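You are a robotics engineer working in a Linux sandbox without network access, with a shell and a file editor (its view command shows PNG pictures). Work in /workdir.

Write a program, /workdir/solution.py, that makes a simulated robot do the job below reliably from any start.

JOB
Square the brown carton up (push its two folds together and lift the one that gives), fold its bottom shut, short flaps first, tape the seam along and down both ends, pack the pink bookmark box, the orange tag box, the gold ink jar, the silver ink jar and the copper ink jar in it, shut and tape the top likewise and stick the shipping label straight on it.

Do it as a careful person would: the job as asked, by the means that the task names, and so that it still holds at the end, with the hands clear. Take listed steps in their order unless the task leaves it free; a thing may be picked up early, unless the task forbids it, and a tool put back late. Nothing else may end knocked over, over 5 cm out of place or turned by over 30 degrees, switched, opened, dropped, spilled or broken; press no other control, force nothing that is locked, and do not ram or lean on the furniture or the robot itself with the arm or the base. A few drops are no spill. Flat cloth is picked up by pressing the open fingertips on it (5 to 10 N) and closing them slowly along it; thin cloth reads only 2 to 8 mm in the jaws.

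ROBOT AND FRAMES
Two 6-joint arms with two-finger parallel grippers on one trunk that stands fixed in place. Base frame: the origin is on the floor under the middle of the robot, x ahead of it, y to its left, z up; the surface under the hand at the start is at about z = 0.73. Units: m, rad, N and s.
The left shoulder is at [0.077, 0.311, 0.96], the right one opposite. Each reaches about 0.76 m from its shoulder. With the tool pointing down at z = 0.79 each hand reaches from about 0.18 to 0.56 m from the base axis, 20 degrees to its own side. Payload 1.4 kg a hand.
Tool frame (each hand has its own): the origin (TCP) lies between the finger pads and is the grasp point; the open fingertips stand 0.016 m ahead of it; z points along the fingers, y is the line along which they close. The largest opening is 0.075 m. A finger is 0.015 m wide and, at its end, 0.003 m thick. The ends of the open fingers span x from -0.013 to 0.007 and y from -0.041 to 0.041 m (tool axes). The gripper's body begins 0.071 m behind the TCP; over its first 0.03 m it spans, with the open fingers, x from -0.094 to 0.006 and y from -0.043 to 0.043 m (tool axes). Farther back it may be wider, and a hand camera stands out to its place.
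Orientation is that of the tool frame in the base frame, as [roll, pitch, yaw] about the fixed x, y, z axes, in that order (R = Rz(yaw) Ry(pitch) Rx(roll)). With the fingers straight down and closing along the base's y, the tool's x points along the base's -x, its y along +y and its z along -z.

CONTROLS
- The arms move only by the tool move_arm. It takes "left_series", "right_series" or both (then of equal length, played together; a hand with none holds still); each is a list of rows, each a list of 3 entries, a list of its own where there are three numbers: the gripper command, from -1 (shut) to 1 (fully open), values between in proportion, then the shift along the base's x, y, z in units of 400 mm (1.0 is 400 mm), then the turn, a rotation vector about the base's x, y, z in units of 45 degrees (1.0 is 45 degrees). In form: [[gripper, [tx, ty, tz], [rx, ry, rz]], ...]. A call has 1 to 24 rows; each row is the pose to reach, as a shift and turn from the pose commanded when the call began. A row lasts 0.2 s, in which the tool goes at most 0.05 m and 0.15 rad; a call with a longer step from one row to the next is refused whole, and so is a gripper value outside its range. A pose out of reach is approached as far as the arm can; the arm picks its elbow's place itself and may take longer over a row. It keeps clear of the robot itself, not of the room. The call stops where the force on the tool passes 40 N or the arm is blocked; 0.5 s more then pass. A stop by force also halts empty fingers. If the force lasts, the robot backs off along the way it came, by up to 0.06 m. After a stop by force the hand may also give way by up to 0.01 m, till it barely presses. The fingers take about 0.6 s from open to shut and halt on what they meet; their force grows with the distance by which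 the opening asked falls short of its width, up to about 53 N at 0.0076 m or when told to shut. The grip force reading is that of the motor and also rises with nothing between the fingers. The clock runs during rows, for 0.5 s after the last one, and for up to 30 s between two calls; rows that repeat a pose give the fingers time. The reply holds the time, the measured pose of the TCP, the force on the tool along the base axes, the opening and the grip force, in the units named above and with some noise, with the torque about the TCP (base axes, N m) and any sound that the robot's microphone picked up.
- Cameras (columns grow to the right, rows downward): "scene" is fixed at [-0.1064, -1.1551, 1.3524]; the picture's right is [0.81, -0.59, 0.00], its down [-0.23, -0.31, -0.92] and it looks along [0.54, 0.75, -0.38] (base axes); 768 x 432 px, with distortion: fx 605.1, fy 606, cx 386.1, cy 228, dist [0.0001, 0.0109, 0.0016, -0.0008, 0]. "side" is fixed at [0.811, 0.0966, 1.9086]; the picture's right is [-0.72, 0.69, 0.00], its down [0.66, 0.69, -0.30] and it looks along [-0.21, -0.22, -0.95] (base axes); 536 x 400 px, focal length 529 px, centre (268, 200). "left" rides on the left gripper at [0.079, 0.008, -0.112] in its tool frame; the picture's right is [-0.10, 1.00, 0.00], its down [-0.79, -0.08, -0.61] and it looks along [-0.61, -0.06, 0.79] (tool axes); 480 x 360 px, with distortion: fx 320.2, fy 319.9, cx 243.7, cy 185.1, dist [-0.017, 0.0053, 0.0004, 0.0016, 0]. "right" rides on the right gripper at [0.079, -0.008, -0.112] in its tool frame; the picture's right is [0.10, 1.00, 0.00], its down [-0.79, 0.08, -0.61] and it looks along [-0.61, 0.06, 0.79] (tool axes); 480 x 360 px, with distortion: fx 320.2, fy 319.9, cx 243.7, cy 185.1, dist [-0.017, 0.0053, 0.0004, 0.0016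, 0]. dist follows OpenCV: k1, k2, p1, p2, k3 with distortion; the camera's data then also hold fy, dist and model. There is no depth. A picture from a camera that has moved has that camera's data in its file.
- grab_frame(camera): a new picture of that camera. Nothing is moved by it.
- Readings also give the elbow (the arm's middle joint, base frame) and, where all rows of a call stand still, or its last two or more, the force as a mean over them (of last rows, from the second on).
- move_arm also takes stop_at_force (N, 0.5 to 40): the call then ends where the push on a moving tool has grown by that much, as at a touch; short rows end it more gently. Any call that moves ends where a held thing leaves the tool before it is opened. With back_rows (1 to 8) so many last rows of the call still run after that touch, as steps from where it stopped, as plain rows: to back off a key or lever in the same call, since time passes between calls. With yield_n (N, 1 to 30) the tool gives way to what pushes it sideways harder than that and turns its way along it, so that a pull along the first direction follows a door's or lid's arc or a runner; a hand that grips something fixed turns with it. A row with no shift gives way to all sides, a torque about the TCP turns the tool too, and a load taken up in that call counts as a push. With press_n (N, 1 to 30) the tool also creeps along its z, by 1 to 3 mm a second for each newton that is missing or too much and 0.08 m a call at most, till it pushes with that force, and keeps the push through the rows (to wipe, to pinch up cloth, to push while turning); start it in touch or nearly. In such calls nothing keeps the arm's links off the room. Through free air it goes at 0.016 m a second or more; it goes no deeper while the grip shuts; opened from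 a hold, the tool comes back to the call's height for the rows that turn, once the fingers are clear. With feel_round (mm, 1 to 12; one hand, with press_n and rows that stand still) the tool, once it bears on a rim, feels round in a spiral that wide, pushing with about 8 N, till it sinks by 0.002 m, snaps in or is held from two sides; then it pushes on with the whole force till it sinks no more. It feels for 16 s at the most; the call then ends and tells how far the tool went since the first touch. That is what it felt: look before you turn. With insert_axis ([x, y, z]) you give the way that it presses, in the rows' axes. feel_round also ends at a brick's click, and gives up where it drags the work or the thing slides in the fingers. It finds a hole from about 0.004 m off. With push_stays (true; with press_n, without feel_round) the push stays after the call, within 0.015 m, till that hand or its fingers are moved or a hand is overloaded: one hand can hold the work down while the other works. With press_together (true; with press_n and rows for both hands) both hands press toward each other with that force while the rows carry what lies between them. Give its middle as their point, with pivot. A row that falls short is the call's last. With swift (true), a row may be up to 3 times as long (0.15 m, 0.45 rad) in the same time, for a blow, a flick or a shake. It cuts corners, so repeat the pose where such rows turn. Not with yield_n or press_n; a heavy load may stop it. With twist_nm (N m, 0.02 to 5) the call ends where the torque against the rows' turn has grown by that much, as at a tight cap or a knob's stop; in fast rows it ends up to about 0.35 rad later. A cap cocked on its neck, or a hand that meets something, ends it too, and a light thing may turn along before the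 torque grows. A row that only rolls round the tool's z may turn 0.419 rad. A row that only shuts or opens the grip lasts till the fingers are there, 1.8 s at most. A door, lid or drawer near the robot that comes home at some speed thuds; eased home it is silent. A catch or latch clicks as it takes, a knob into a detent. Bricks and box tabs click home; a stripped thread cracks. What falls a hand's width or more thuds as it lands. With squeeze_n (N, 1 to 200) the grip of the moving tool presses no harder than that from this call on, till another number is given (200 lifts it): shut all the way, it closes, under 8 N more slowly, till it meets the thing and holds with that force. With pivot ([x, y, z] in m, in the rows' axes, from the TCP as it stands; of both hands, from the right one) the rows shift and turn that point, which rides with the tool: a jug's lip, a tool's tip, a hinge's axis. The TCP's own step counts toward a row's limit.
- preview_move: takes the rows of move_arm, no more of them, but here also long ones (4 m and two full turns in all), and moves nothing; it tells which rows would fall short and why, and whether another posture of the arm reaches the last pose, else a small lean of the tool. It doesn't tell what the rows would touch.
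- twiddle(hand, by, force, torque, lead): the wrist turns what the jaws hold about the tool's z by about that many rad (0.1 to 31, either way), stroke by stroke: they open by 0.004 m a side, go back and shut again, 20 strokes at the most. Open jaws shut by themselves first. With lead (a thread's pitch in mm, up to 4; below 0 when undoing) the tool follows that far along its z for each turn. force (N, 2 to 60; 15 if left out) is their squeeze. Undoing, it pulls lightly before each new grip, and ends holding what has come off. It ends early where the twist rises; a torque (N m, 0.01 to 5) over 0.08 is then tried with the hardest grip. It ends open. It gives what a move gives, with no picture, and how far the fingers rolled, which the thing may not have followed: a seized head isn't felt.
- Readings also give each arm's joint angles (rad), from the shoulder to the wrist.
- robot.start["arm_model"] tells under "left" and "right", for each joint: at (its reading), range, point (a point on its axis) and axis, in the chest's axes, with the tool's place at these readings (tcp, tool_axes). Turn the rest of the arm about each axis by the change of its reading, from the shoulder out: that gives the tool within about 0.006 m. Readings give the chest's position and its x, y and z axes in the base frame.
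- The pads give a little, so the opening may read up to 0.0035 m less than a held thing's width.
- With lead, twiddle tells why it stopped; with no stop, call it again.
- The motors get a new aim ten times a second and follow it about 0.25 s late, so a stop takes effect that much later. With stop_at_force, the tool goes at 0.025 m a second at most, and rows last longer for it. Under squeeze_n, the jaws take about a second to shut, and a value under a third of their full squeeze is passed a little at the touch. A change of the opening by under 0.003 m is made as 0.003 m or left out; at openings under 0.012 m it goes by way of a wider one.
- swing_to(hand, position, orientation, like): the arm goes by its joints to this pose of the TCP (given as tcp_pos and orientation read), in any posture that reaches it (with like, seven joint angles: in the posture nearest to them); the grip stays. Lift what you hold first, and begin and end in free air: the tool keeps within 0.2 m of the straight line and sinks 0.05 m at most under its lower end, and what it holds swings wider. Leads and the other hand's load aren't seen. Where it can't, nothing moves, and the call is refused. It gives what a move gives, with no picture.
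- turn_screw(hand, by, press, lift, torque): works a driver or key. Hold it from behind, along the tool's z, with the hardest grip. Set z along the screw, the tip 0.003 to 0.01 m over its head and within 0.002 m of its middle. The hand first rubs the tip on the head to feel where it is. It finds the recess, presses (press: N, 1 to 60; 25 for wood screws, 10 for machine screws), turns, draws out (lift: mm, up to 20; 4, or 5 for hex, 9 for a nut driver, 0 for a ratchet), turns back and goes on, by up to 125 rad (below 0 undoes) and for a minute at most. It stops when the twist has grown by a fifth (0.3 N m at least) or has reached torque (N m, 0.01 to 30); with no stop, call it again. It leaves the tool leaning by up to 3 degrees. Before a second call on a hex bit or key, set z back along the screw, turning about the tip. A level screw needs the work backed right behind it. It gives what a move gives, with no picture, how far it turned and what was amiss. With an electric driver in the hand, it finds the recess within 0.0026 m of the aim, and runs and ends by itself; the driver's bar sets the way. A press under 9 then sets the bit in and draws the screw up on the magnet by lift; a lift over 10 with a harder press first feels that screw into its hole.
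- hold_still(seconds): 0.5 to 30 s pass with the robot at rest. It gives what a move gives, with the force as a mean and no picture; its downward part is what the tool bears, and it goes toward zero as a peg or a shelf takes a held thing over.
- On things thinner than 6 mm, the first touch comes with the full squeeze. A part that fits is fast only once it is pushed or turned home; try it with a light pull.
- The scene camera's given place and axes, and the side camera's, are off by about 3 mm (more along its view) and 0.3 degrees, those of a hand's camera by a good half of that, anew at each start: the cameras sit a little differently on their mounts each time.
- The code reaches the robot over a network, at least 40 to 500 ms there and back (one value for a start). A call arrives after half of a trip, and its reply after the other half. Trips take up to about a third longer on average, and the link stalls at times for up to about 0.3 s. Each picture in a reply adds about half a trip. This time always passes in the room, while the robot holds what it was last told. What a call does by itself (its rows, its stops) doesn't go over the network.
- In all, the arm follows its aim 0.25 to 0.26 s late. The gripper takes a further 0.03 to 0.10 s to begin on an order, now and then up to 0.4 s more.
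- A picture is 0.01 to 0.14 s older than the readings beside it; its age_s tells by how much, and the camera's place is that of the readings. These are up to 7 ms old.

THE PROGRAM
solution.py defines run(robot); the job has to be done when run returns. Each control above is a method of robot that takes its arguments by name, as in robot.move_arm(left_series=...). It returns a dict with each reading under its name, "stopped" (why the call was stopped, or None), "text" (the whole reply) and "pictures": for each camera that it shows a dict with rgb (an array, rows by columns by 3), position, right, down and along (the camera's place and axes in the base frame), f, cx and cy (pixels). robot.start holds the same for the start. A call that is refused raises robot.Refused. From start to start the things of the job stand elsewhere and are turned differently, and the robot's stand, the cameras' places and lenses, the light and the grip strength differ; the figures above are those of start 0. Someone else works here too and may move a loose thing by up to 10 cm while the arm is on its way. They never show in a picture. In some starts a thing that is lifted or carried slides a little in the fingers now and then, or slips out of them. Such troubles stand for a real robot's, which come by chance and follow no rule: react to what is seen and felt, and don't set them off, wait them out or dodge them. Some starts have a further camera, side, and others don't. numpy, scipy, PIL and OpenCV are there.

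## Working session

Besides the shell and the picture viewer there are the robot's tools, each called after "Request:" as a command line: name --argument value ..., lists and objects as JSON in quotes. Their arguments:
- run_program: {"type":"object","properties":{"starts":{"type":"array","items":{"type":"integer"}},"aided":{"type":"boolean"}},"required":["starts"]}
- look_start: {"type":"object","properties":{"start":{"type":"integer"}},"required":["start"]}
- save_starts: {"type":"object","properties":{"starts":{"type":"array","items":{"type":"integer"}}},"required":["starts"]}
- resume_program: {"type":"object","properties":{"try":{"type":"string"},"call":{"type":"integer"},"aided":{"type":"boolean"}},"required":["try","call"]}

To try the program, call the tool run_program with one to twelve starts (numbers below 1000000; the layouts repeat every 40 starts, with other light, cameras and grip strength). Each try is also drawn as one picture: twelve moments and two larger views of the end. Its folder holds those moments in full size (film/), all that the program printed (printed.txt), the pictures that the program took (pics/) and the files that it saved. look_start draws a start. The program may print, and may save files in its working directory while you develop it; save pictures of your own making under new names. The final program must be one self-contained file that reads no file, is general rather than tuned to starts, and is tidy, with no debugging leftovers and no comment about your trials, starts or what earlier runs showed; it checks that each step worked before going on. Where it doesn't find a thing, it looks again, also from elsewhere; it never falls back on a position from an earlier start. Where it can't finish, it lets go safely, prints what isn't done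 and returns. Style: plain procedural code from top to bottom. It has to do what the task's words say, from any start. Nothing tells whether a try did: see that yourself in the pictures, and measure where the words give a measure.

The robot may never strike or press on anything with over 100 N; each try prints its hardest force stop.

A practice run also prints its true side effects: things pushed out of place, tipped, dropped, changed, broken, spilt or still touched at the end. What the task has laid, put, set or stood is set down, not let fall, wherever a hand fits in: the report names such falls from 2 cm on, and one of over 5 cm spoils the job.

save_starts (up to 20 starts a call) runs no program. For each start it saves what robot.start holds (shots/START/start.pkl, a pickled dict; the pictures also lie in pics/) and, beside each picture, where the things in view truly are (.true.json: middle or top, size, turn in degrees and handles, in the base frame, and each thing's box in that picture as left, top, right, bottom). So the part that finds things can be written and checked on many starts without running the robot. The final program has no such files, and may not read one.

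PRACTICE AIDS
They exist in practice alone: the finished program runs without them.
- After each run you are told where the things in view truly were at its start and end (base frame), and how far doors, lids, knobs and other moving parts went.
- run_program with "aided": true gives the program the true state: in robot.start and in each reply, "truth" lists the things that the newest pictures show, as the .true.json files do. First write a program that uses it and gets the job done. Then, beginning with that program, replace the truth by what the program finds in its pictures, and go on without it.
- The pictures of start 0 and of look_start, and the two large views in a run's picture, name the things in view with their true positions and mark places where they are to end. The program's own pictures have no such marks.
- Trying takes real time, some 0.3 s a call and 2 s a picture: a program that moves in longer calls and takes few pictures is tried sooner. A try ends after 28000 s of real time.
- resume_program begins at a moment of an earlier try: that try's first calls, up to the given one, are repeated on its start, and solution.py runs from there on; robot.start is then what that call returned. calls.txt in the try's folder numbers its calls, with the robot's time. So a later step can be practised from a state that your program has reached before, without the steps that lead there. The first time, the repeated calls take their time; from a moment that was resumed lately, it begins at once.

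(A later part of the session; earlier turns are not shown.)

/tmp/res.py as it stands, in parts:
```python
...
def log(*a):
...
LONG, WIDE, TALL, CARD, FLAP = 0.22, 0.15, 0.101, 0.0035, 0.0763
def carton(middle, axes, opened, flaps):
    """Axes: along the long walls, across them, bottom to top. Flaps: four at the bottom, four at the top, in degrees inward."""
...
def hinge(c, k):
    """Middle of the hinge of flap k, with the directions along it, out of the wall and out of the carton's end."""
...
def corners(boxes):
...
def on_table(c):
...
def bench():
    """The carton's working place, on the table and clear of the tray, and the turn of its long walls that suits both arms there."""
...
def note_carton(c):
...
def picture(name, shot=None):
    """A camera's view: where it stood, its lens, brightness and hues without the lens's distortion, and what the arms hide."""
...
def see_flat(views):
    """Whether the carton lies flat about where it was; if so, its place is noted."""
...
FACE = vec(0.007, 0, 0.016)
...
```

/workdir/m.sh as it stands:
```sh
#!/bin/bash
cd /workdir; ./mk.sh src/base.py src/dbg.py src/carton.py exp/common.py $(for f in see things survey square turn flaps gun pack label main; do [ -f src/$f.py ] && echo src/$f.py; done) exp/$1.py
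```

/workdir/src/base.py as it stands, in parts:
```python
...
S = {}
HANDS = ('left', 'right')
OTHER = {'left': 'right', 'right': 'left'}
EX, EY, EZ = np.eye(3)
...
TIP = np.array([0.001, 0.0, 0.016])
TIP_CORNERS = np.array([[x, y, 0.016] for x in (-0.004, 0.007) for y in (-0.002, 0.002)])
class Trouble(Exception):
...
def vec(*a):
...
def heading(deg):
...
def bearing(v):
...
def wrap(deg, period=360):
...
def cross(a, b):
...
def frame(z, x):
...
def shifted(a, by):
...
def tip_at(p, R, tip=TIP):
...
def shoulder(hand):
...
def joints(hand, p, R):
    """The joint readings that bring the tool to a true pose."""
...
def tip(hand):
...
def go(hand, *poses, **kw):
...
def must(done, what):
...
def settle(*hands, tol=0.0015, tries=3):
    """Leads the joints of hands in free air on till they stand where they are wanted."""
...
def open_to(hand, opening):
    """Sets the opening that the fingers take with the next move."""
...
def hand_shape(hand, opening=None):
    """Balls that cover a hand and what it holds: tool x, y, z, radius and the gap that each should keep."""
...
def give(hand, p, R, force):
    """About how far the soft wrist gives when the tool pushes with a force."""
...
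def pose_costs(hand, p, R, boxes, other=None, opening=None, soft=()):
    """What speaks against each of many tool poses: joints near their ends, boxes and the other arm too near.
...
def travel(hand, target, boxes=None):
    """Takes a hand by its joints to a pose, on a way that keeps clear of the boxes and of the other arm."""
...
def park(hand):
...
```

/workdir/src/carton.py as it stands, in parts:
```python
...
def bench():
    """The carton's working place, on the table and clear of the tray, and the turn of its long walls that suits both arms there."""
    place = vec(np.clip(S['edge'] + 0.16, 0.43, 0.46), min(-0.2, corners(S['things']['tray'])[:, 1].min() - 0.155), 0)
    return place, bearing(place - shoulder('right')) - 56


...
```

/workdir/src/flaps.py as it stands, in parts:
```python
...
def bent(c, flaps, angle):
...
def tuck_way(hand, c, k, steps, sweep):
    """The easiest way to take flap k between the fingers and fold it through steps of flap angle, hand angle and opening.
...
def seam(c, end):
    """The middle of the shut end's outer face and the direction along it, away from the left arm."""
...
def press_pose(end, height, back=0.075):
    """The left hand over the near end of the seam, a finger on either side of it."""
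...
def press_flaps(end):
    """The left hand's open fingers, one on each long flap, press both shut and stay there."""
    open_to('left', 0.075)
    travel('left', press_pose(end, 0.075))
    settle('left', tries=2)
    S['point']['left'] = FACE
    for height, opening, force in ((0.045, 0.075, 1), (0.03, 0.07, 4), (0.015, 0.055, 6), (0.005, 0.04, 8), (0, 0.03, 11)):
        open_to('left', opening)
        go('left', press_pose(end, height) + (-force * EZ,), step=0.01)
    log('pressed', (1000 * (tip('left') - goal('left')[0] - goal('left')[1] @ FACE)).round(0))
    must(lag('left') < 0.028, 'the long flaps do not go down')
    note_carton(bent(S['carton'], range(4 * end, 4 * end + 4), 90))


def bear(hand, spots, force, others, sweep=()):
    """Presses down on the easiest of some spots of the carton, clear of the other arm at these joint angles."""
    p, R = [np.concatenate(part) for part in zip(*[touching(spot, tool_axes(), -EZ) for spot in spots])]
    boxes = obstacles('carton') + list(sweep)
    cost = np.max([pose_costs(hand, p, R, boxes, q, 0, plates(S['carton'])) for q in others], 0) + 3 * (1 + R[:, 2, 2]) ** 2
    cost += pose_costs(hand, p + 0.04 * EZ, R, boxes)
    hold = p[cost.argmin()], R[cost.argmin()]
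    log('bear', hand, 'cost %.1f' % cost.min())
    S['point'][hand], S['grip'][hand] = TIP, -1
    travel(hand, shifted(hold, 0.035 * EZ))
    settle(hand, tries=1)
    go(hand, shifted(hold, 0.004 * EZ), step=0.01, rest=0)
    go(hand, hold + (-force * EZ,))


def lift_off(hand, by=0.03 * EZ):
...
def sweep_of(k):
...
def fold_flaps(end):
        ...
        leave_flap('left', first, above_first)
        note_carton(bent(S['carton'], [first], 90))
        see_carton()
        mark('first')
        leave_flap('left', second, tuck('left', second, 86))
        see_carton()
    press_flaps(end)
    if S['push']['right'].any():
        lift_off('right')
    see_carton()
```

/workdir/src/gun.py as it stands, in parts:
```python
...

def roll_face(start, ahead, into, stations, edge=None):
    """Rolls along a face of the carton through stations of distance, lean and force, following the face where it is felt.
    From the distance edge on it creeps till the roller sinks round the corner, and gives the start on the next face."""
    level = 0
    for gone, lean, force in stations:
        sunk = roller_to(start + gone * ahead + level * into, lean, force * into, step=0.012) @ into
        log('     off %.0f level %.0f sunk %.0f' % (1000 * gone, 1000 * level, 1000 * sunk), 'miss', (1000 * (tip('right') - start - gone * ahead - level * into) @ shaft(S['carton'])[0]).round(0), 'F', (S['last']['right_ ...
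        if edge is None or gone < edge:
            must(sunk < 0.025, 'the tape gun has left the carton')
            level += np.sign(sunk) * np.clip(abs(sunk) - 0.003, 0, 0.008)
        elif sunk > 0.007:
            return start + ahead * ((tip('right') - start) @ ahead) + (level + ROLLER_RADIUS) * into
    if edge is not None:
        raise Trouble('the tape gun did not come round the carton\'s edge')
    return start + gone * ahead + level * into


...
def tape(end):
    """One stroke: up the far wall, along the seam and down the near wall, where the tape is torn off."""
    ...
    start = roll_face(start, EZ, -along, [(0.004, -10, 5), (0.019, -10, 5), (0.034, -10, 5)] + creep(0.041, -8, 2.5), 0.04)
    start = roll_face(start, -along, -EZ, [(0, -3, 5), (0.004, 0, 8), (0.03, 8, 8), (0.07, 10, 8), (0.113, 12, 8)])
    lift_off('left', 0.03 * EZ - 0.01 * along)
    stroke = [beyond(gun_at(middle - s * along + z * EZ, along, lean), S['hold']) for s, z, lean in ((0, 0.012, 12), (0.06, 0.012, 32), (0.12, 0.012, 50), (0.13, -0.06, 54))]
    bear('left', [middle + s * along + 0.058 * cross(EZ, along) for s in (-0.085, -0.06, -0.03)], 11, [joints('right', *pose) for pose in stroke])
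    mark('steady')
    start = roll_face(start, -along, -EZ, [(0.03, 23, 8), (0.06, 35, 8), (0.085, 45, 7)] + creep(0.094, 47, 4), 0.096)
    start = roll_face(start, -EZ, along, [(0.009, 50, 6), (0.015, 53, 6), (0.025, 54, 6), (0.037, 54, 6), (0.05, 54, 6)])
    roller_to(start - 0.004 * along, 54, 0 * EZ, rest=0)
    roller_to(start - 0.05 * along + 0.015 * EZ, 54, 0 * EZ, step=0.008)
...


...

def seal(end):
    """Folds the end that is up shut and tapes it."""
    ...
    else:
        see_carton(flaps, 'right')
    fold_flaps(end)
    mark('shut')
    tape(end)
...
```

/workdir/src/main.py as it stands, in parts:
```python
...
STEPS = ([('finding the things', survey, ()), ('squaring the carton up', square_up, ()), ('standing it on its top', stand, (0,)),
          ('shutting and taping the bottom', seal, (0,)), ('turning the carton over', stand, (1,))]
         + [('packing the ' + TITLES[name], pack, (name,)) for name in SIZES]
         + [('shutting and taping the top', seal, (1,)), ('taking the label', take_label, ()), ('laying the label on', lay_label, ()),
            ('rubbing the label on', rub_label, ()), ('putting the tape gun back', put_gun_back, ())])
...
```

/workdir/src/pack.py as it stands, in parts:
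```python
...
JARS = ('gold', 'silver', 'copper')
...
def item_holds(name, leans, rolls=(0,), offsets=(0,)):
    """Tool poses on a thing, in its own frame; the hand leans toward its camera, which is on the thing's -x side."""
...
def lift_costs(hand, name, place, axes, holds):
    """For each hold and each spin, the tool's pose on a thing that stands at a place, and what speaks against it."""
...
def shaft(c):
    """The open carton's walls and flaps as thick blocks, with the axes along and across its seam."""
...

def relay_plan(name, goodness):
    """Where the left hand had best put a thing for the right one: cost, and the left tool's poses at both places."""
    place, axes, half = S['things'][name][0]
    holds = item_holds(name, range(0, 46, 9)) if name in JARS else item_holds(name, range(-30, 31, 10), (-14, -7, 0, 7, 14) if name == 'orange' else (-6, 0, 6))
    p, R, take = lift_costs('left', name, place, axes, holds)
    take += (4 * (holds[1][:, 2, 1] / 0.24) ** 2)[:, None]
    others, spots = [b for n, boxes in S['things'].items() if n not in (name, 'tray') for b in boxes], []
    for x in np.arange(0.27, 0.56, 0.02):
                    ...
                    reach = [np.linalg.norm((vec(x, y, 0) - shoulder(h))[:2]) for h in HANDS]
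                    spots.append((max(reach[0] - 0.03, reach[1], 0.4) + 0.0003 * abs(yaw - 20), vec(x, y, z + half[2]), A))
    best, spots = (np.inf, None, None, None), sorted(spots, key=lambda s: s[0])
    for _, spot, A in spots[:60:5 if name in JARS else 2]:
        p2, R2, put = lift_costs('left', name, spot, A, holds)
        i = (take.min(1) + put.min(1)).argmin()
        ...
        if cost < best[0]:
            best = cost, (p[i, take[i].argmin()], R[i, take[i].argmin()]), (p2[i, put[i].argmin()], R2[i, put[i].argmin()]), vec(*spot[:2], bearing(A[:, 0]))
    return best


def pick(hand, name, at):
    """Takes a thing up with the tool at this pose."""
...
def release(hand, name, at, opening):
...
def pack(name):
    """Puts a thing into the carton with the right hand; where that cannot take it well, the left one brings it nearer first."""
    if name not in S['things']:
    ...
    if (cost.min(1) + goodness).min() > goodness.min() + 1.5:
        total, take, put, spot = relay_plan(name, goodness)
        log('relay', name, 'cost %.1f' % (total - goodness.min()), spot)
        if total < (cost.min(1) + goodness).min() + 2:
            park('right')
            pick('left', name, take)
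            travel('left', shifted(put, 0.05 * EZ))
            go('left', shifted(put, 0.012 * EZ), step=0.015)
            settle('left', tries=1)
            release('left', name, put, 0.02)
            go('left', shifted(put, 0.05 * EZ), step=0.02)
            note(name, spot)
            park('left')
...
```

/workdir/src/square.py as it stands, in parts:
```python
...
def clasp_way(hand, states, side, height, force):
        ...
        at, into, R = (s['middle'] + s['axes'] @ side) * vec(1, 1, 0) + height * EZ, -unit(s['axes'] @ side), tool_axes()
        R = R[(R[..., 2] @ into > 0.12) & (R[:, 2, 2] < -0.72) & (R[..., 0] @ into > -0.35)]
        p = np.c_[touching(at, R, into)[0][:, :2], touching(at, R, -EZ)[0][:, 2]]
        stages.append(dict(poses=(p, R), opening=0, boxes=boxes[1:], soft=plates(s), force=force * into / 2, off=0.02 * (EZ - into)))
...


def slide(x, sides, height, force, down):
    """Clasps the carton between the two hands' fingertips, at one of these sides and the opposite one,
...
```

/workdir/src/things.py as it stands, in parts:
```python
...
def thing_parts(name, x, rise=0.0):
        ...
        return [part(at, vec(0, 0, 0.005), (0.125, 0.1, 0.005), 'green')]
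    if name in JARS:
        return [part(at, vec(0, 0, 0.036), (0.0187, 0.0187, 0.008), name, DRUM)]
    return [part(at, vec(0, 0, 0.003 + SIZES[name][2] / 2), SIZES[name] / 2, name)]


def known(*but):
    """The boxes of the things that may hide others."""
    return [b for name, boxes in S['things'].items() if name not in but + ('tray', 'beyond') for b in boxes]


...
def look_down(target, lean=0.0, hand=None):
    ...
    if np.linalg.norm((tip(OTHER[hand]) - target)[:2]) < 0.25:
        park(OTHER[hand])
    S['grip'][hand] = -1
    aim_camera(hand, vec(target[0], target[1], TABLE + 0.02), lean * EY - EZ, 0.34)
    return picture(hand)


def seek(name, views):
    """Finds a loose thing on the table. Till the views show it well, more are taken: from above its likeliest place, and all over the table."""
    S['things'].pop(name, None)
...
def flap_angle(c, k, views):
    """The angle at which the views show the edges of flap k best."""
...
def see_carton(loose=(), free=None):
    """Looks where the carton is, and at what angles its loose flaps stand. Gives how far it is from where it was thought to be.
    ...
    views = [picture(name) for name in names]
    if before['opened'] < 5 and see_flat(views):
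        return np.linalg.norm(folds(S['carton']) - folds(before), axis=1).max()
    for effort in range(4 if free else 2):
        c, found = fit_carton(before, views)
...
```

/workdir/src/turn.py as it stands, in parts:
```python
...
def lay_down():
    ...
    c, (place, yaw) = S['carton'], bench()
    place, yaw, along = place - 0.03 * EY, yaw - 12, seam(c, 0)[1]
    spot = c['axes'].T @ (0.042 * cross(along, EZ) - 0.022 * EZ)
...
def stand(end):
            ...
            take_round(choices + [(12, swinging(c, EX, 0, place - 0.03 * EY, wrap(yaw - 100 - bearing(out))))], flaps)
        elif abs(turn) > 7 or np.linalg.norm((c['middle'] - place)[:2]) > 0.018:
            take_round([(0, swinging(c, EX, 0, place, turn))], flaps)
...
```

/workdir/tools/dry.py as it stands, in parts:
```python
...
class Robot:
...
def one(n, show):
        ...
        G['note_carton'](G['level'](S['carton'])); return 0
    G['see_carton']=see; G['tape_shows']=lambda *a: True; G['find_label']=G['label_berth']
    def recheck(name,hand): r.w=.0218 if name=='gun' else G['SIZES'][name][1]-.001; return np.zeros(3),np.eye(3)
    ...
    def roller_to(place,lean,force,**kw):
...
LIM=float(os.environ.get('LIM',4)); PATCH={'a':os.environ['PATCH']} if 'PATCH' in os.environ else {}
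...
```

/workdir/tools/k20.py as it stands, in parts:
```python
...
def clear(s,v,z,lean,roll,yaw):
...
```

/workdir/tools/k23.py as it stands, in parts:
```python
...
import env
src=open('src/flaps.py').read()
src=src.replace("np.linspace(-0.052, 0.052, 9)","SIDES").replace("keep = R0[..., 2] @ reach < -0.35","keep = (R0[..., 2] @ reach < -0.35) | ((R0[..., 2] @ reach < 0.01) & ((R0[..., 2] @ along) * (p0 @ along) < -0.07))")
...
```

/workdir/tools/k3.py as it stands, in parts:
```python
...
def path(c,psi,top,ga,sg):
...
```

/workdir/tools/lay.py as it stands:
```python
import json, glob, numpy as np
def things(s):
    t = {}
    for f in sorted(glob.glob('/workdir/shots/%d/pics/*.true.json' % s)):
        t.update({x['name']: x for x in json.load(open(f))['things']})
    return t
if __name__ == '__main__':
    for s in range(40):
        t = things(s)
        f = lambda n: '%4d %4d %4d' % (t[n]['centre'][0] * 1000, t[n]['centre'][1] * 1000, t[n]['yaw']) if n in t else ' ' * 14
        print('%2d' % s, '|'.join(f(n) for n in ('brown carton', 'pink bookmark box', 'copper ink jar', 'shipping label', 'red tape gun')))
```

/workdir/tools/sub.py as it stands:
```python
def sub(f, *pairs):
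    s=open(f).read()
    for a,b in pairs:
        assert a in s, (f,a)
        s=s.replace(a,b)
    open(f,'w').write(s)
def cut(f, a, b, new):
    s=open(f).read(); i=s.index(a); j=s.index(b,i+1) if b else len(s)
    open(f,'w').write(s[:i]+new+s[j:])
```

```bash
cd /workdir && cat > /tmp/e3.py <<'E'
exec(open('tools/sub.py').read())
sub('src/things.py',('''    if before['opened'] < 5 and see_flat(views):
        return''','''    if before['opened'] < 5 and see_flat(views):
        S['maybe'] = []
        return'''))
cut('src/flaps.py','''    for height, opening, force in ((0.045, 0.075, 1)''','''    note_carton(bent(S['carton'], range(4 * end''','''    aside, bias = 0.004 * cross(EZ, seam(S['carton'], end)[1]), np.zeros(3)
    for height, opening, force in ((0.045, 0.075, 0), (0.03, 0.075, 1.5), (0.018, 0.068, 3.5), (0.008, 0.058, 5.5), (0, 0.05, 8), (0, 0.05, 13)):
        open_to('left', opening)
        p, R = shifted(press_pose(end, height), aside)
        go('left', (p + bias, R, -force * EZ), step=0.01)
        miss = p + R @ FACE - tip('left')
        bias = np.clip(bias + 0.6 * miss, -0.015, 0.015) * vec(1, 1, 0)
        log('   press', height, (-1000 * miss @ shaft(S['carton'])[0]).round(0))
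    must(np.linalg.norm(miss) < 0.028, 'the long flaps do not go down')
''')
sub('src/flaps.py',
('''    cost += pose_costs(hand, p + 0.04 * EZ, R, boxes)
''','''    cost += pose_costs(hand, p + 0.04 * EZ, R, boxes) + (give(hand, p, R, force * EZ) / 0.05) ** 2
'''),
('''        lift_off('right')
    see_carton()
''','''        lift_off('right')
    see_carton()
    views = [picture('scene'), picture('right')]
    angles = [flap_angle(S['carton'], k, views) for k in (first, second)]
    log('long flaps', angles)
    if min(angles) < 72:
        note_carton(bent(S['carton'], [first, second], np.array(angles)))
        raise Trouble('a long flap has sprung up')
'''))
sub('src/gun.py',
('''def roll_face(start, ahead, into, stations, edge=None):''','''def roll_face(start, ahead, into, stations, edge):'''),
('''        if edge is None or gone < edge:''','''        if gone < edge:'''),
('''    if edge is not None:
        raise Trouble('the tape gun did not come round the carton\\'s edge')
    return start + gone * ahead + level * into''','''    must(gone < edge, 'the tape gun did not come round the carton\\'s edge')
    return start + gone * ahead + level * into'''),
('''(0.113, 12, 8)])''','''(0.113, 12, 8)], 1)'''),
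('''[middle + s * along + 0.058 * cross(EZ, along) for s in (-0.085, -0.06, -0.03)], 11,''','''[middle + s * along + 0.055 * cross(EZ, along) for s in (-0.045, -0.03, -0.015)], 16,'''),
('''    start = roll_face(start, -EZ, along, [(0.009, 50, 6), (0.015, 53, 6), (0.025, 54, 6), (0.037, 54, 6), (0.05, 54, 6)])
''','''    for depth, lean in ((0.009, 50), (0.015, 53), (0.025, 54), (0.037, 54), (0.05, 54)):
        miss = roller_to(start - depth * EZ, lean, 5 * along, step=0.012)
        log('     near', depth, (1000 * miss @ shaft(S['carton'])[0]).round(0), 'F', (S['last']['right_wrist_force'] @ shaft(S['carton'])[0]).round(0))
    start = start - depth * EZ
'''),
('''        see_carton(flaps, 'right')
''','''        see_carton(flaps, 'right')
        reseat()
'''),
('''def seal(end):''','''def reseat():
    """Slides the carton back to its working place if it has been pushed off it."""
    place, yaw = bench()
    for _ in range(3):
        c = S['carton']
        turn = wrap(yaw - bearing(c['axes'][:, 0]), 180)
        if abs(turn) > 8 or np.linalg.norm((c['middle'] - place)[:2]) > 0.022:
            slide(vec(*place[:2], bearing(c['axes'][:, 0]) + turn), [(LONG / 2 + CARD) * EX, (WIDE / 2 + CARD) * EY], c['middle'][2] + 0.015, 8, 0)
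            park('left')


def seal(end):'''))
sub('tools/dry.py',("    G['see_carton']=see;","    G['flap_angle']=lambda c,k,v: c['flaps'][k]\n    G['see_carton']=see;"))
E
python3 /tmp/e3.py; ./m.sh full; nproc; for g in "0 1 2 3 4" "5 6 8 11 12" "15 17 20 26 28" "29 30 31 33 34"; do (OMP_NUM_THREADS=1 LIM=6 python3 tools/dry.py $g > /tmp/dry_$(echo $g | tr ' ' _).txt 2>&1 &) ; done; sleep 170; cat /tmp/dry_*.txt
```

```text
2
 0 472c 913s 34s clri:8 repi:136 papi:8 paor:7  
 1 8c 10s 2s  While squaring the carton up: the hands cannot clasp the carton. 
 2 493c 962s 35s clri:8  
 3 478c 928s 43s tu3:8 clri:8 tu5:8  
 4 463c 895s 42s tu3:8 clri:8 repi:12 tu5:8  
15 450c 875s 38s tu3:8 clri:8 tu5:8  
17 443c 859s 33s tu3:10 clri:10 tu5:10  
20 486c 949s 46s tu3:8 clri:8 tu5:8  
26 510c 1000s 45s sl:15 tu3:8 clri:8 tu5:8  
29 465c 896s 32s sq40:6 tu3:11 clri:9 tu5:11  
30 494c 967s 36s clri:8  
31 229c 414s 18s tu1:42 clri:8 repi:196 papi:61 While packing the pink bookmark box: the pink bookmark box is out of reach. 
33 488c 955s 47s tu3:8 clri:8 tu5:8  
34 463c 902s 33s sl:10 sq40:6 tu3:10 clri:10 tu5:10  
 5 483c 940s 34s clri:8 repi:7 paor:7  
 6 473c 914s 41s tu3:8 clri:8 tu5:8  
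 8 494c 964s 37s tu3:6 clri:8 tu5:6  
11 464c 901s 40s tu3:9 TRl:9 clri:8 tu5:9  
 0 454c 861s 17s TRl:13 clle:4 clri:8 paor:7 TRl:6  
 1 464c 871s 18s TRl:13 clri:8 paor:6 TRl:6  
 2 474c 901s 17s TRl:13 clri:8 paor:6 TRl:6  
 3 446c 850s 21s TRl:9 TRl:17 clle:5 clri:8 paor:6 TRl:6  
 4 444c 843s 26s TRl:9 TRl:17 clle:5 clri:8 paor:6 TRl:6  
 5 449c 848s 24s TRl:14 clle:4 clri:8 repi:7 paor:7 TRl:6  
 6 454c 857s 20s TRl:9 TRl:17 clle:5 clri:8 paor:6 TRl:6  
 7 443c 844s 20s TRl:9 TRl:17 clle:5 clri:8 paor:6 TRl:6  
 8 473c 894s 18s TRl:14 clle:4 clri:8 paor:6 TRl:6  
 9 474c 903s 16s TRl:14 clle:4 clri:8 paor:6 TRl:6  
10 442c 841s 19s TRl:9 TRl:17 clle:5 clri:8 paor:6 TRl:6  
11 443c 840s 19s TRl:8 TRl:15 clle:5 clri:8 paor:6 TRl:6  
12 140c 246s 6s tu1:21 tu2:59 TRl:5 TRl:19 While shutting and taping the bottom: a pose is out of the right arm's reach. 
13 452c 852s 18s TRl:9 TRl:17 clle:5 clri:8 paor:6 TRl:6  
14 488c 934s 16s TRl:13 clle:4 clri:8 paor:6 TRl:6  
15 430c 815s 18s TRl:9 TRl:17 clle:5 clri:8 paor:6 TRl:6  
16 140c 245s 5s tu1:21 tu2:59 TRl:5 TRl:19 While shutting and taping the bottom: a pose is out of the right arm's reach. 
17 446c 846s 17s tu3:5 TRl:8 tu2:11 TRl:12 clri:9 paor:6 tu5:5  
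18 454c 859s 16s TRl:5 TRl:16 clle:5 clri:8 paor:6 TRl:6  
19 476c 906s 15s TRl:13 clri:8 paor:6 TRl:6  
20 470c 894s 18s sq20:inf TRl:9 TRl:17 clle:5 clri:8 paor:7 TRl:6  
21 463c 877s 13s TRl:14 clle:4 clri:8 paor:6 TRl:6  
22 466c 887s 16s TRl:9 TRl:17 clle:5 clri:8 paor:7 TRl:6  
23 447c 852s 16s TRl:10 TRl:16 clle:5 clri:8 paor:6 TRl:6 TRl:6  
24 140c 243s 5s tu1:21 tu2:59 TRl:5 TRl:19 While shutting and taping the bottom: a pose is out of the right arm's reach. 
25 477c 904s 16s TRl:13 clle:4 clri:8 paor:6 TRl:6  
26 8c 11s 0s sq20:inf While squaring the carton up: a pose is out of the left arm's reach. 
27 454c 854s 15s TRl:14 clle:4 clri:8 paor:7 TRl:6  
28 445c 844s 17s tu3:5 TRl:9 tu2:11 TRl:12 clri:9 paor:6 tu5:5 TRl:5  
29 441c 830s 11s tu3:5 TRl:8 clri:8 paor:6 tu5:5  
30 473c 900s 13s TRl:14 clle:4 clri:8 paor:6 TRl:6  
31 141c 244s 5s tu1:21 tu2:59 TRl:5 TRl:19 While shutting and taping the bottom: a pose is out of the right arm's reach. 
32 442c 842s 15s TRl:5 TRl:16 clle:5 clri:8 paor:6 TRl:6  
33 9c 15s 0s sq20:inf While squaring the carton up: a pose is out of the right arm's reach. 
34 444c 842s 17s tu3:5 TRl:8 tu2:10 TRl:12 clri:9 paor:6 tu5:5  
35 453c 848s 13s TRl:14 clle:4 clri:8 paor:7 TRl:6  
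36 140c 244s 5s tu1:21 tu2:59 TRl:5 TRl:19 While shutting and taping the bottom: a pose is out of the right arm's reach. 
37 455c 854s 14s TRl:13 clri:8 paor:7 TRl:6  
38 140c 244s 5s tu1:21 tu2:59 TRl:5 TRl:19 While shutting and taping the bottom: a pose is out of the right arm's reach. 
39 454c 855s 15s TRl:14 clle:4 clri:8 paor:7 TRl:6  
```

```bash
cd /workdir && rm /tmp/dry_*.txt; cat > /tmp/e4.py <<'E'
exec(open('tools/sub.py').read())
sub('src/square.py',
('''        R = R[(R[..., 2] @ into > 0.12) & (R[:, 2, 2] < -0.72) & (R[..., 0] @ into > -0.35)]
''','''        overhang = (hand_shape(hand, 0)[:4, :3] @ (into @ R).T).max(0) - (TIP_CORNERS @ (into @ R).T).max(0)
        R = R[(overhang < 0.003) & (R[:, 2, 2] < -0.72)]
'''))
E
python3 /tmp/e4.py; ./m.sh full; cat > tools/dsq.sh <<'E'
#!/bin/bash
# dry run of the squaring only
cd /workdir; PATCH="del STEPS[2:]" OMP_NUM_THREADS=1 LIM=${LIM:-3} python3 tools/dry.py "$@"
E
chmod +x tools/dsq.sh; (tools/dsq.sh $(seq 0 2 38) > /tmp/d1.txt &) ; tools/dsq.sh $(seq 1 2 39) > /tmp/d2.txt; sleep 5; sort -n /tmp/d1.txt /tmp/d2.txt | awk '{printf "%s | ", $0} NR%4==0 {print ""}'; tools/dsq.sh 26; grep -v travel /tmp/drylog.txt;  tools/dsq.sh 1; grep -v travel /tmp/drylog.txt
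```

```text
 0 44c 70s 1s sl:4   |  1 44c 71s 1s sl:5   |  2 44c 73s 1s sl:4   |  3 45c 72s 1s sl:3   | 
 4 44c 70s 1s sl:3   |  5 44c 70s 1s sl:4   |  6 44c 72s 1s sl:4   |  7 44c 70s 1s sl:4   | 
 8 44c 74s 1s sl:4   |  9 45c 73s 1s sl:4   | 10 44c 70s 1s sl:4   | 11 45c 72s 1s sl:4 sq30:5   | 
12 44c 74s 2s sl:4   | 13 44c 69s 1s sl:3   | 14 44c 69s 1s sl:4   | 15 33c 54s 1s    | 
16 44c 69s 2s sl:4   | 17 33c 51s 1s sq30:6   | 18 33c 52s 1s sq30:4   | 19 44c 70s 1s sl:4   | 
20 33c 51s 1s    | 21 44c 69s 1s sl:4   | 22 44c 71s 1s sl:4   | 23 44c 68s 1s sl:4 sq30:4   | 
24 44c 71s 2s sl:3   | 25 33c 51s 1s sq30:3   | 26 55c 91s 2s sl:13 sl:4   | 27 44c 69s 1s sl:3   | 
28 44c 67s 1s sl:4 sq40:6   | 29 45c 67s 1s sl:4 sq40:6   | 30 44c 72s 1s sl:4   | 31 44c 68s 1s sl:4 sq40:5   | 
32 33c 52s 1s sq30:4   | 33 33c 54s 1s    | 34 44c 71s 1s sl:6 sq40:6   | 35 44c 70s 1s sl:3   | 
36 44c 69s 1s sl:4   | 37 44c 68s 1s sl:4   | 38 44c 70s 1s sl:4   | 39 44c 69s 1s sl:4   | 
26 55c 91s 2s sl:13 sl:4  
STEP survey None 0.0
STEP squaring the carton up None 4.800000000000001
squaring here inf there 1.0 [ 0.36   -0.1721 85.    ]
slide cost 12.9 [ 0.4917 -0.0861  0.7361] -175 -> [ 0.4061 -0.142   0.7361] 120 [ 0.36   -0.1721 85.    ] [0. 0. 1.]
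squaring here 63.8 there 1.0 [ 0.36   -0.1721 85.    ]
slide cost 3.9 [ 0.4061 -0.142   0.7361] 120 -> [ 0.36   -0.1721  0.7361] 85 [ 0.36   -0.1721 85.    ] [1. 0. 0.]
squaring here 1.0 there 1.0 [ 0.36   -0.1721 85.    ]
square 30 5 0 15 -10 cost 1.0 0.1
 1 44c 71s 1s sl:5  
STEP survey None 0.0
STEP squaring the carton up None 4.2
squaring here 60.9 there 0.8 [ 0.361  -0.2118 80.    ]
slide cost 4.7 [ 0.5167 -0.2644  0.7361] 118 -> [ 0.361  -0.2118  0.7361] 80 [ 0.361  -0.2118 80.    ] [1. 0. 0.]
squaring here 0.8 there 0.8 [ 0.361  -0.2118 80.    ]
square 30 5 0 0 -10 cost 0.8 0.1
```

```bash
cd /workdir && cat > /tmp/e5.py <<'E'
exec(open('tools/sub.py').read())
sub('src/pack.py',
('''def relay_plan(name, goodness):
    """Where the left hand had best put a thing for the right one: cost, and the left tool's poses at both places."""''',
'''def relay_plan(hand, name, goodness):
    """Where a hand had best put a thing for the right one to pack it: cost, the tool's poses at both places, and the thing's new place and turn."""'''),
('''    holds = item_holds(name, range(0, 46, 9)) if name in JARS else item_holds(name, range(-30, 31, 10), (-14, -7, 0, 7, 14) if name == 'orange' else (-6, 0, 6))
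    p, R, take = lift_costs('left', name, place, axes, holds)
    take += (4 * (holds[1][:, 2, 1] / 0.24) ** 2)[:, None]
''','''    if name in JARS:
        holds = item_holds(name, range(0, 55, 9))
    else:
        holds = item_holds(name, range(-30, 51, 10), (-14, -7, 0, 7, 14) if name == 'orange' else (-6, 0, 6), (0,) if name == 'orange' else (-0.025, 0, 0.025))
    p, R, take = lift_costs(hand, name, place, axes, holds)
    take += (4 * (holds[1][:, 2, 1] / 0.24) ** 2 + 30 * np.abs((holds[0] + holds[1] @ TIP)[:, 0]))[:, None]
    if take.min() > 40:
        return np.inf, hand, None, None, None
'''),
('''max(reach[0] - 0.03, reach[1], 0.4)''','''max((reach[0] - 0.03) * (hand == 'left'), reach[1], 0.4)'''),
('''best, spots = (np.inf, None, None, None),''','''best, spots = (np.inf, hand, None, None, None),'''),
('''lift_costs('left', name, spot, A, holds)''','''lift_costs(hand, name, spot, A, holds)'''),
('''best = cost, (p[i,''','''best = cost, hand, (p[i,'''),
('''the left one brings it nearer first''','''it is brought nearer first'''),
('''        total, take, put, spot = relay_plan(name, goodness)
        log('relay', name, 'cost''','''        total, hand, take, put, spot = min((relay_plan(hand, name, goodness) for hand in HANDS), key=lambda relay: relay[0])
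        log('relay', hand[0] + name, 'cost'''),
('''            park('right')
            pick('left', name, take)
            travel('left', shifted(put, 0.05 * EZ))
            go('left', shifted(put, 0.012 * EZ), step=0.015)
            settle('left', tries=1)
            release('left', name, put, 0.02)
            go('left', shifted(put, 0.05 * EZ), step=0.02)
''','''            park(OTHER[hand])
            pick(hand, name, take)
            travel(hand, shifted(put, 0.05 * EZ))
            go(hand, shifted(put, 0.012 * EZ), step=0.015)
            settle(hand, tries=1)
            release(hand, name, put, 0.02)
            go(hand, shifted(put, 0.05 * EZ), step=0.02)
'''))
E
python3 /tmp/e5.py; ./m.sh full; (OMP_NUM_THREADS=1 LIM=4 python3 tools/dry.py 12 0 24 > /tmp/d1.txt &); OMP_NUM_THREADS=1 LIM=4 python3 tools/dry.py 31; grep -v "travel.* 0\.\|off\|near\|press" /tmp/drylog.txt | cut -c1-150; sleep 45; cat /tmp/d1.txt
```

```text
31 508c 977s 17s sq40:5 tu3:6 tu1:42 clri:8 rerp:6 papi:6 paor:7 tu5:6  
STEP survey None 0.0
STEP squaring the carton up None 4.4
squaring here 34.3 there 4.9 [ 0.455 -0.235 80.   ]
slide cost 3.7 [ 0.5276 -0.2493  0.7361] 97 -> [ 0.455  -0.235   0.7361] 80 [ 0.455 -0.235 80.   ] [1. 0. 0.]
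squaring here 4.9 there 4.9 [ 0.455 -0.235 80.   ]
square 40 5 0 0 -10 cost 4.9 0.1
STEP standing it on its top None 68.6
round cost 2.7 [3]
round cost 0.0 [0]
STEP shutting and taping the bottom None 101.69999999999997
shift gun cost 0.7 [-0.85  0.   -0.53]
tuck 3 cost 5.9 [0. 0. 0. 0. 0. 0. 2. 6. 3. 2. 2. 3. 3. 0.]
crease 3 cost 0.3 [0. 0. 0. 0. 0. 0. 0.]
tuck 1 cost 42.4 [ 1.  0.  0.  0.  0.  0.  1.  2.  1.  1.  1.  1.  1. 42.]
tuck 0 cost 0.0 [0. 0. 0. 0. 0. 0. 0. 0. 0. 0. 0. 0. 0.]
bear right cost 0.6
tuck 2 cost 0.1 [0. 0. 0. 0. 0. 0. 0. 0. 0. 0. 0. 0. 0.]
long flaps [90.0, 90.0]
bear left cost 2.2
heard 
aim right 3.6 [ 0.11  0.6  -0.79] 0.2295
  tape wall right [True, True]
aim left 0.0 [ 0.59 -0.54 -0.61] 0.27
  tape wall left [True, True]
  tape top [True, True, True, True, True, True, True, True, True, True, True, True, True, True]
STEP turning the carton over None 341.50000000000017
clasp left cost 3.7
clasp right cost 8.2
round cost 1.5 [2]
round cost 0.0 [0]
STEP packing the pink bookmark box None 405.30000000000024
relay rpink cost 5.6 [ 0.53 -0.04  0.  ]
pack pink cost 1.8 5.8
packed pink None
STEP packing the orange tag box None 455.60000000000025
relay lorange cost 3.2 [ 0.51  0.1  75.  ]
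pack orange cost 1.5 6.7
packed orange None
STEP packing the gold ink jar None 509.2000000000003
relay lgold cost 0.0 [ 0.53 -0.04  0.  ]
pack gold cost 0.0 0.2
packed gold None
STEP packing the silver ink jar None 558.5000000000003
relay lsilver cost 0.7 [ 0.53 -0.04  0.  ]
pack silver cost 0.7 2.3
packed silver None
STEP packing the copper ink jar None 608.6000000000004
relay lcopper cost 0.0 [ 0.53 -0.04  0.  ]
pack copper cost 0.0 0.2
packed copper None
STEP shutting and taping the top None 658.5000000000003
tuck 5 cost 5.9 [0. 0. 0. 0. 0. 0. 2. 6. 3. 2. 2. 3. 3. 0.]
crease 5 cost 0.0 [0. 0. 0. 0. 0. 0. 0.]
tuck 7 cost 0.8 [1. 0. 0. 0. 0. 0. 1. 1. 1. 1. 1. 1. 1. 0.]
tuck 4 cost 0.2 [0. 0. 0. 0. 0. 0. 0. 0. 0. 0. 0. 0. 0.]
bear right cost 0.0
tuck 6 cost 0.0 [0. 0. 0. 0. 0. 0. 0. 0. 0. 0. 0. 0. 0.]
long flaps [90.0, 90.0]
bear left cost 1.9
heard 
aim right 2.8 [-0.07  0.69 -0.72] 0.2295
  tape wall right [True, True]
aim left 0.0 [ 0.59 -0.54 -0.61] 0.27
  tape wall left [True, True]
  tape top [True, True, True, True, True, True, True, True, True, True, True, True, True, True]
STEP taking the label None 879.1999999999997
aim left 2.0 [ 0.52 -0.08 -0.85] 0.34
label cost 0.2 [ 0.9848 -0.1736  0.    ] [0.1736 0.9848 0.    ]
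STEP laying the label on None 896.4999999999995
bear right cost 0.0
STEP rubbing the label on None 923.0999999999993
rub cost 0.0
STEP putting the tape gun back None 951.2999999999993
shift gun cost 0.7 [-0.85  0.   -0.53]
12 508c 995s 20s sl:4 tu3:6 tu1:42 clri:8 paor:6 tu5:6  
 0 485c 940s 18s tu3:6 clri:8 relp:6 paor:7 tu5:6  
24 498c 961s 18s tu3:6 tu1:42 clri:8 rerp:6 papi:6 paor:6 tu5:6  
```

```bash
cd /workdir && cat > /tmp/tk.py <<'E'
import sys; sys.path.insert(0,'/workdir/tools')
from env import *
import pickle
np.set_printoptions(precision=2,suppress=True,linewidth=200,legacy='1.25')
out=[]
def log(*a):
    if a[0]=='tuck': out.append(a[2][5:]+('*' if a[3][-1]>5 else ''))
S['want']={'left':joints('left',*tip_at(shoulder('left')+.33*heading(10)+.03*EZ,frame(.5*heading(10)-EZ,-heading(10)))),'right':None}
S['things']={}
for dy in (-0.2,-0.24):
 for dyaw in (-6,0,6):
  o=''
  for x in (0.42,0.43,0.44,0.45,0.46,0.47):
    place=vec(x,dy,0); yaw=bearing(place-shoulder('right'))-56+dyaw; u=heading(yaw)
    c=on_table(carton(place,np.stack([u,cross(-EZ,u),-EZ],1),88,np.zeros(8))); note_carton(c)
    along=seam(c,0)[1]; across=cross(EZ,along)
    near,far=sorted((1,3),key=lambda k:hinge(c,k)[0]@along); second,first=sorted((0,2),key=lambda k:hinge(c,k)[0]@across)
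    out.clear()
    for k,last,sweep in ((near,120,[]),(far,98,sweep_of(first))):
        c=S['carton']; most=57
        held = [(a, a, CARD) for a in np.linspace(c['flaps'][k], most, 5)]
        pushed = [(a, a - back, opening) for a, back, opening in zip(np.linspace(most, 84, 5)[1:], (8, 22, 38, 55), (0.012, 0.019, 0.027, 0.035))]
        pushed += [((85 + last) / 2, 20, 0.035), (last, 15, 0.035)]
        way,_,_=tuck_way('right',c,k,held+pushed,sweep); note_carton(bent(c,[k],88))
    A=np.stack([along,across,EZ],1)
    o+=' | %.2f %s %s'%(x,' '.join(out),(way[-1][1][:,2]@A).round(1))
  print(dy,dyaw,o)
E
python3 /tmp/tk.py
```

```text
tuck 3 cost 2.3 [0. 0. 0. 0. 0. 0. 1. 2. 1. 0. 0. 1. 1. 0.]
tuck 1 cost 2.3 [1. 0. 0. 0. 0. 0. 0. 1. 0. 0. 0. 0. 0. 2.]
tuck 3 cost 2.0 [0. 0. 0. 0. 0. 0. 1. 2. 1. 0. 0. 1. 1. 0.]
tuck 1 cost 2.4 [2. 0. 0. 0. 0. 0. 0. 1. 0. 0. 0. 0. 0. 2.]
tuck 3 cost 1.8 [0. 0. 0. 0. 0. 0. 1. 2. 1. 0. 0. 1. 1. 0.]
tuck 1 cost 2.5 [2. 0. 0. 0. 0. 0. 0. 1. 0. 0. 0. 0. 0. 2.]
tuck 3 cost 1.6 [0. 0. 0. 0. 0. 0. 1. 2. 1. 0. 0. 1. 1. 0.]
tuck 1 cost 1.9 [1. 0. 0. 0. 0. 1. 2. 2. 2. 2. 2. 2. 2. 0.]
tuck 3 cost 1.6 [0. 0. 0. 0. 0. 0. 1. 2. 1. 0. 0. 1. 1. 0.]
tuck 1 cost 1.8 [1. 0. 0. 0. 0. 1. 2. 2. 2. 2. 2. 2. 2. 0.]
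tuck 3 cost 1.6 [0. 0. 0. 0. 0. 0. 1. 2. 1. 0. 0. 1. 1. 0.]
tuck 1 cost 1.8 [2. 0. 0. 0. 0. 1. 2. 2. 2. 2. 2. 2. 2. 0.]
-0.2 -6  | 0.42  [ 0.2  0.3 -0.9] | 0.43  [ 0.2  0.3 -0.9] | 0.44  [ 0.2  0.3 -0.9] | 0.45  [ 0.2  0.4 -0.9] | 0.46  [ 0.2  0.4 -0.9] | 0.47  [ 0.2  0.4 -0.9]
tuck 3 cost 9.7 [ 0.  0.  0.  0.  0.  0.  2. 10.  3.  2.  1.  3.  3.  0.]
tuck 1 cost 2.0 [2. 0. 0. 0. 0. 0. 0. 1. 0. 0. 0. 0. 0. 2.]
tuck 3 cost 8.1 [0. 0. 0. 0. 0. 0. 2. 8. 3. 2. 1. 3. 3. 0.]
tuck 1 cost 2.6 [1. 0. 0. 0. 0. 1. 3. 3. 3. 3. 3. 3. 3. 0.]
tuck 3 cost 6.8 [0. 0. 0. 0. 0. 0. 2. 7. 3. 2. 1. 3. 3. 0.]
tuck 1 cost 2.5 [1. 0. 0. 0. 0. 1. 3. 3. 3. 3. 3. 3. 3. 0.]
tuck 3 cost 6.0 [0. 0. 0. 0. 0. 0. 2. 6. 3. 2. 1. 3. 3. 0.]
tuck 1 cost 2.4 [2. 0. 0. 0. 0. 1. 2. 2. 2. 2. 2. 2. 2. 0.]
tuck 3 cost 5.9 [0. 0. 0. 0. 0. 0. 2. 6. 3. 2. 2. 3. 3. 0.]
tuck 1 cost 2.4 [2. 0. 0. 0. 0. 1. 2. 2. 2. 2. 2. 2. 2. 0.]
tuck 3 cost 5.8 [0. 0. 0. 0. 0. 0. 2. 6. 3. 2. 2. 3. 3. 0.]
tuck 1 cost 42.5 [ 1.  0.  0.  0.  0.  0.  1.  2.  1.  1.  1.  1.  1. 42.]
-0.2 0  | 0.42  [ 0.2  0.4 -0.9] | 0.43  [ 0.2  0.4 -0.9] | 0.44  [ 0.2  0.4 -0.9] | 0.45  [ 0.2  0.4 -0.9] | 0.46  [ 0.2  0.4 -0.9] | 0.47  [ 0.2  0.5 -0.8]
tuck 3 cost 29.9 [ 9. 30.  8.  2.  2.  6.  7.  7.  7.  6.  6.  6.  6.  0.]
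tuck 1 cost 3.8 [1. 4. 1. 2. 3. 3. 2. 2. 3. 3. 3. 4. 4. 2.]
tuck 3 cost 28.5 [ 7. 29.  6.  2.  2.  6.  7.  7.  6.  6.  6.  5.  5.  0.]
tuck 1 cost 4.3 [1. 4. 1. 1. 3. 3. 2. 2. 3. 3. 3. 4. 4. 2.]
tuck 3 cost 27.2 [ 5. 27.  5.  2.  2.  6.  6.  6.  6.  6.  5.  5.  5.  0.]
tuck 1 cost 4.3 [2. 0. 0. 0. 0. 1. 4. 4. 4. 4. 4. 4. 4. 0.]
tuck 3 cost 26.1 [ 4. 26.  4.  1.  2.  5.  6.  6.  6.  5.  5.  5.  5.  0.]
tuck 1 cost 28.4 [ 1.  0.  0.  0.  0.  1.  1.  2.  1.  1.  1.  1.  1. 28.]
tuck 3 cost 25.2 [ 3. 25.  3.  1.  2.  5.  6.  6.  5.  5.  5.  5.  4.  0.]
tuck 1 cost 29.1 [ 2.  0.  0.  0.  0.  1.  1.  2.  1.  1.  1.  1.  1. 29.]
tuck 3 cost 24.5 [ 2. 24.  2.  1.  1.  5.  6.  5.  5.  5.  4.  4.  4.  0.]
tuck 1 cost 44.6 [ 1.  0.  0.  0.  0.  0.  1.  3.  1.  0.  0.  0.  0. 45.]
-0.2 6  | 0.42  [ 0.2  0.8 -0.6] | 0.43  [ 0.2  0.7 -0.7] | 0.44  [ 0.2  0.4 -0.9] | 0.45  [ 0.2  0.5 -0.8] | 0.46  [ 0.2  0.5 -0.8] | 0.47  [ 0.2  0.6 -0.8]
tuck 3 cost 2.8 [0. 0. 0. 0. 0. 0. 1. 3. 1. 0. 0. 1. 1. 0.]
tuck 1 cost 1.7 [0. 0. 0. 0. 0. 1. 2. 2. 2. 2. 2. 2. 2. 0.]
tuck 3 cost 2.3 [0. 0. 0. 0. 0. 0. 1. 2. 1. 0. 0. 1. 1. 0.]
tuck 1 cost 1.7 [1. 0. 0. 0. 0. 1. 2. 2. 2. 2. 2. 2. 2. 0.]
tuck 3 cost 2.0 [0. 0. 0. 0. 0. 0. 1. 2. 1. 0. 0. 1. 1. 0.]
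tuck 1 cost 1.7 [1. 0. 0. 0. 0. 1. 2. 2. 2. 2. 2. 2. 2. 0.]
tuck 3 cost 1.8 [0. 0. 0. 0. 0. 0. 1. 2. 1. 0. 0. 1. 1. 0.]
tuck 1 cost 1.7 [1. 0. 0. 0. 0. 1. 2. 2. 2. 2. 2. 2. 2. 0.]
tuck 3 cost 1.6 [0. 0. 0. 0. 0. 0. 1. 2. 1. 0. 0. 1. 1. 0.]
tuck 1 cost 1.7 [1. 0. 0. 0. 0. 1. 2. 2. 2. 2. 2. 2. 2. 0.]
tuck 3 cost 1.5 [0. 0. 0. 0. 0. 0. 1. 2. 1. 0. 0. 1. 1. 0.]
tuck 1 cost 1.7 [1. 0. 0. 0. 0. 1. 2. 2. 2. 2. 2. 2. 2. 0.]
-0.24 -6  | 0.42  [ 0.2  0.4 -0.9] | 0.43  [ 0.2  0.4 -0.9] | 0.44  [ 0.2  0.4 -0.9] | 0.45  [ 0.2  0.4 -0.9] | 0.46  [ 0.2  0.4 -0.9] | 0.47  [ 0.2  0.4 -0.9]
tuck 3 cost 11.6 [ 0.  0.  0.  0.  0.  0.  3. 12.  4.  3.  2.  4.  4.  0.]
tuck 1 cost 2.4 [2. 0. 0. 0. 0. 0. 0. 1. 0. 0. 0. 0. 0. 2.]
tuck 3 cost 9.8 [ 0.  0.  0.  0.  0.  0.  3. 10.  4.  3.  2.  4.  4.  0.]
tuck 1 cost 2.4 [2. 0. 0. 0. 0. 0. 0. 1. 0. 0. 0. 0. 0. 2.]
tuck 3 cost 8.2 [0. 0. 0. 0. 0. 0. 3. 8. 4. 3. 2. 4. 4. 0.]
tuck 1 cost 1.9 [1. 0. 0. 0. 0. 1. 2. 2. 2. 2. 2. 2. 2. 0.]
tuck 3 cost 6.9 [0. 0. 0. 0. 0. 0. 3. 7. 4. 3. 2. 4. 4. 0.]
tuck 1 cost 1.9 [1. 0. 0. 0. 0. 1. 2. 2. 2. 2. 2. 2. 2. 0.]
tuck 3 cost 5.8 [0. 0. 0. 0. 0. 0. 3. 6. 4. 3. 2. 4. 5. 0.]
tuck 1 cost 1.9 [2. 0. 0. 0. 0. 1. 2. 2. 2. 2. 2. 2. 2. 0.]
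tuck 3 cost 4.8 [0. 0. 0. 0. 0. 0. 3. 5. 5. 3. 2. 5. 5. 0.]
tuck 1 cost 35.3 [ 0.  0.  0.  0.  0.  6. 12. 35. 11. 11. 11. 11. 11.  1.]
-0.24 0  | 0.42  [ 0.2  0.3 -0.9] | 0.43  [ 0.2  0.3 -0.9] | 0.44  [ 0.2  0.4 -0.9] | 0.45  [ 0.2  0.4 -0.9] | 0.46  [ 0.2  0.4 -0.9] | 0.47  [ 0.2  0.6 -0.8]
tuck 3 cost 33.3 [11. 33.  9.  3.  2.  3.  4.  4.  4.  3.  3.  3.  3.  0.]
tuck 1 cost 2.6 [1. 0. 0. 0. 0. 1. 3. 3. 3. 3. 3. 3. 3. 0.]
tuck 3 cost 31.7 [ 8. 32.  7.  2.  2.  3.  4.  4.  4.  3.  3.  3.  3.  0.]
tuck 1 cost 2.6 [2. 0. 0. 0. 0. 1. 3. 3. 3. 3. 3. 3. 3. 0.]
tuck 3 cost 30.2 [ 6. 30.  6.  2.  2.  3.  4.  4.  3.  3.  3.  3.  2.  0.]
tuck 1 cost 2.6 [2. 0. 0. 0. 0. 1. 3. 3. 3. 3. 3. 3. 3. 0.]
tuck 3 cost 28.9 [ 5. 29.  5.  2.  2.  3.  4.  4.  3.  3.  3.  2.  2.  0.]
tuck 1 cost 4.9 [2. 4. 2. 2. 4. 4. 3. 3. 4. 4. 4. 5. 5. 2.]
tuck 3 cost 27.8 [ 4. 28.  4.  1.  2.  3.  4.  4.  3.  3.  3.  2.  2.  0.]
tuck 1 cost 40.9 [ 2.  0.  0.  0.  0.  0.  1.  2.  1.  1.  1.  1.  1. 41.]
tuck 3 cost 26.8 [ 3. 27.  3.  1.  2.  3.  4.  4.  3.  3.  3.  2.  2.  0.]
tuck 1 cost 41.3 [ 2.  0.  0.  0.  0.  0.  1.  2.  1.  1.  1.  1.  1. 41.]
-0.24 6  | 0.42  [ 0.2  0.4 -0.9] | 0.43  [ 0.2  0.4 -0.9] | 0.44  [ 0.2  0.4 -0.9] | 0.45  [ 0.2  0.7 -0.7] | 0.46  [ 0.2  0.5 -0.8] | 0.47  [ 0.2  0.5 -0.8]
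```

```bash
cd /workdir && cat > /tmp/yw.sh <<'E'
for o in $@; do for n in 37 29 31; do echo -n "off $o: "; PATCH="
def bench():
    place = vec(max(np.clip(S['edge'] + 0.16, 0.43, 0.445), S['edge'] + 0.07), min(-0.2, corners(S['things']['tray'])[:, 1].min() - 0.155), 0)
    return place, bearing(place - shoulder('right')) - $o
" OMP_NUM_THREADS=1 LIM=5 python3 tools/dry.py $n; done; done
E
(bash /tmp/yw.sh 70 60 > /tmp/d1.txt &); bash /tmp/yw.sh 65 53 > /tmp/d2.txt; sleep 10; sort /tmp/d1.txt /tmp/d2.txt
```

```text
off 53: 29 465c 896s 17s sq40:6 tu3:22 clri:10 tu5:26  
off 53: 31 509c 982s 19s tu3:14 tu1:36 clri:9 rerp:9 paor:7 rels:6 pasi:7 tu5:16  
off 53: 37 497c 959s 20s tu3:17 clri:8 tu5:19  
off 60: 29 467c 905s 16s sq40:6 tu3:6 clri:8 paor:8 tu5:6  
off 60: 31 514c 992s 18s clri:8 rerp:14 papi:16 paor:12  
off 60: 37 500c 960s 19s clri:8 relp:6 paor:8  
off 65: 29 464c 896s 16s sq40:6 bele:9 clri:8 paor:14 bele:8  
off 65: 31 517c 1004s 19s clri:7 rerp:17 papi:16 relo:6 paor:19  
off 65: 37 502c 962s 19s clri:7 paor:14  
off 70: 29 197c 336s 9s sq40:6 bele:26 TRl:26 TRr:11 While shutting and taping the bottom: the left arm finds no free way. 
off 70: 31 233c 422s 10s bele:12 TRl:10 clri:6 relp:inf papi:61 While packing the pink bookmark box: the pink bookmark box is out of reach. 
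off 70: 37 502c 969s 18s bele:7 clri:6 ro:8 rerp:10 papi:6 paor:17 bele:7  
```

```bash
cd /workdir && python3 - <<'E'
exec(open('tools/sub.py').read())
sub('src/carton.py',("vec(np.clip(S['edge'] + 0.16, 0.43, 0.46),","vec(max(np.clip(S['edge'] + 0.16, 0.43, 0.445), S['edge'] + 0.065),"),(") - 56",") - 59"))
sub('src/turn.py',("yaw - 12, seam","yaw - 9, seam"),("abs(turn) > 7 or","abs(turn) > 5 or"),("> 0.018:","> 0.015:"))
sub('src/gun.py',("abs(turn) > 8 or","abs(turn) > 7 or"))
E
./m.sh full; OMP_NUM_THREADS=1 LIM=5 python3 tools/dry.py 12 3
```

```text
12 508c 994s 21s tu3:6 clri:8 paor:7 tu5:6  
 3 479c 921s 21s tu3:5 clri:8 paor:8 tu5:5  
```

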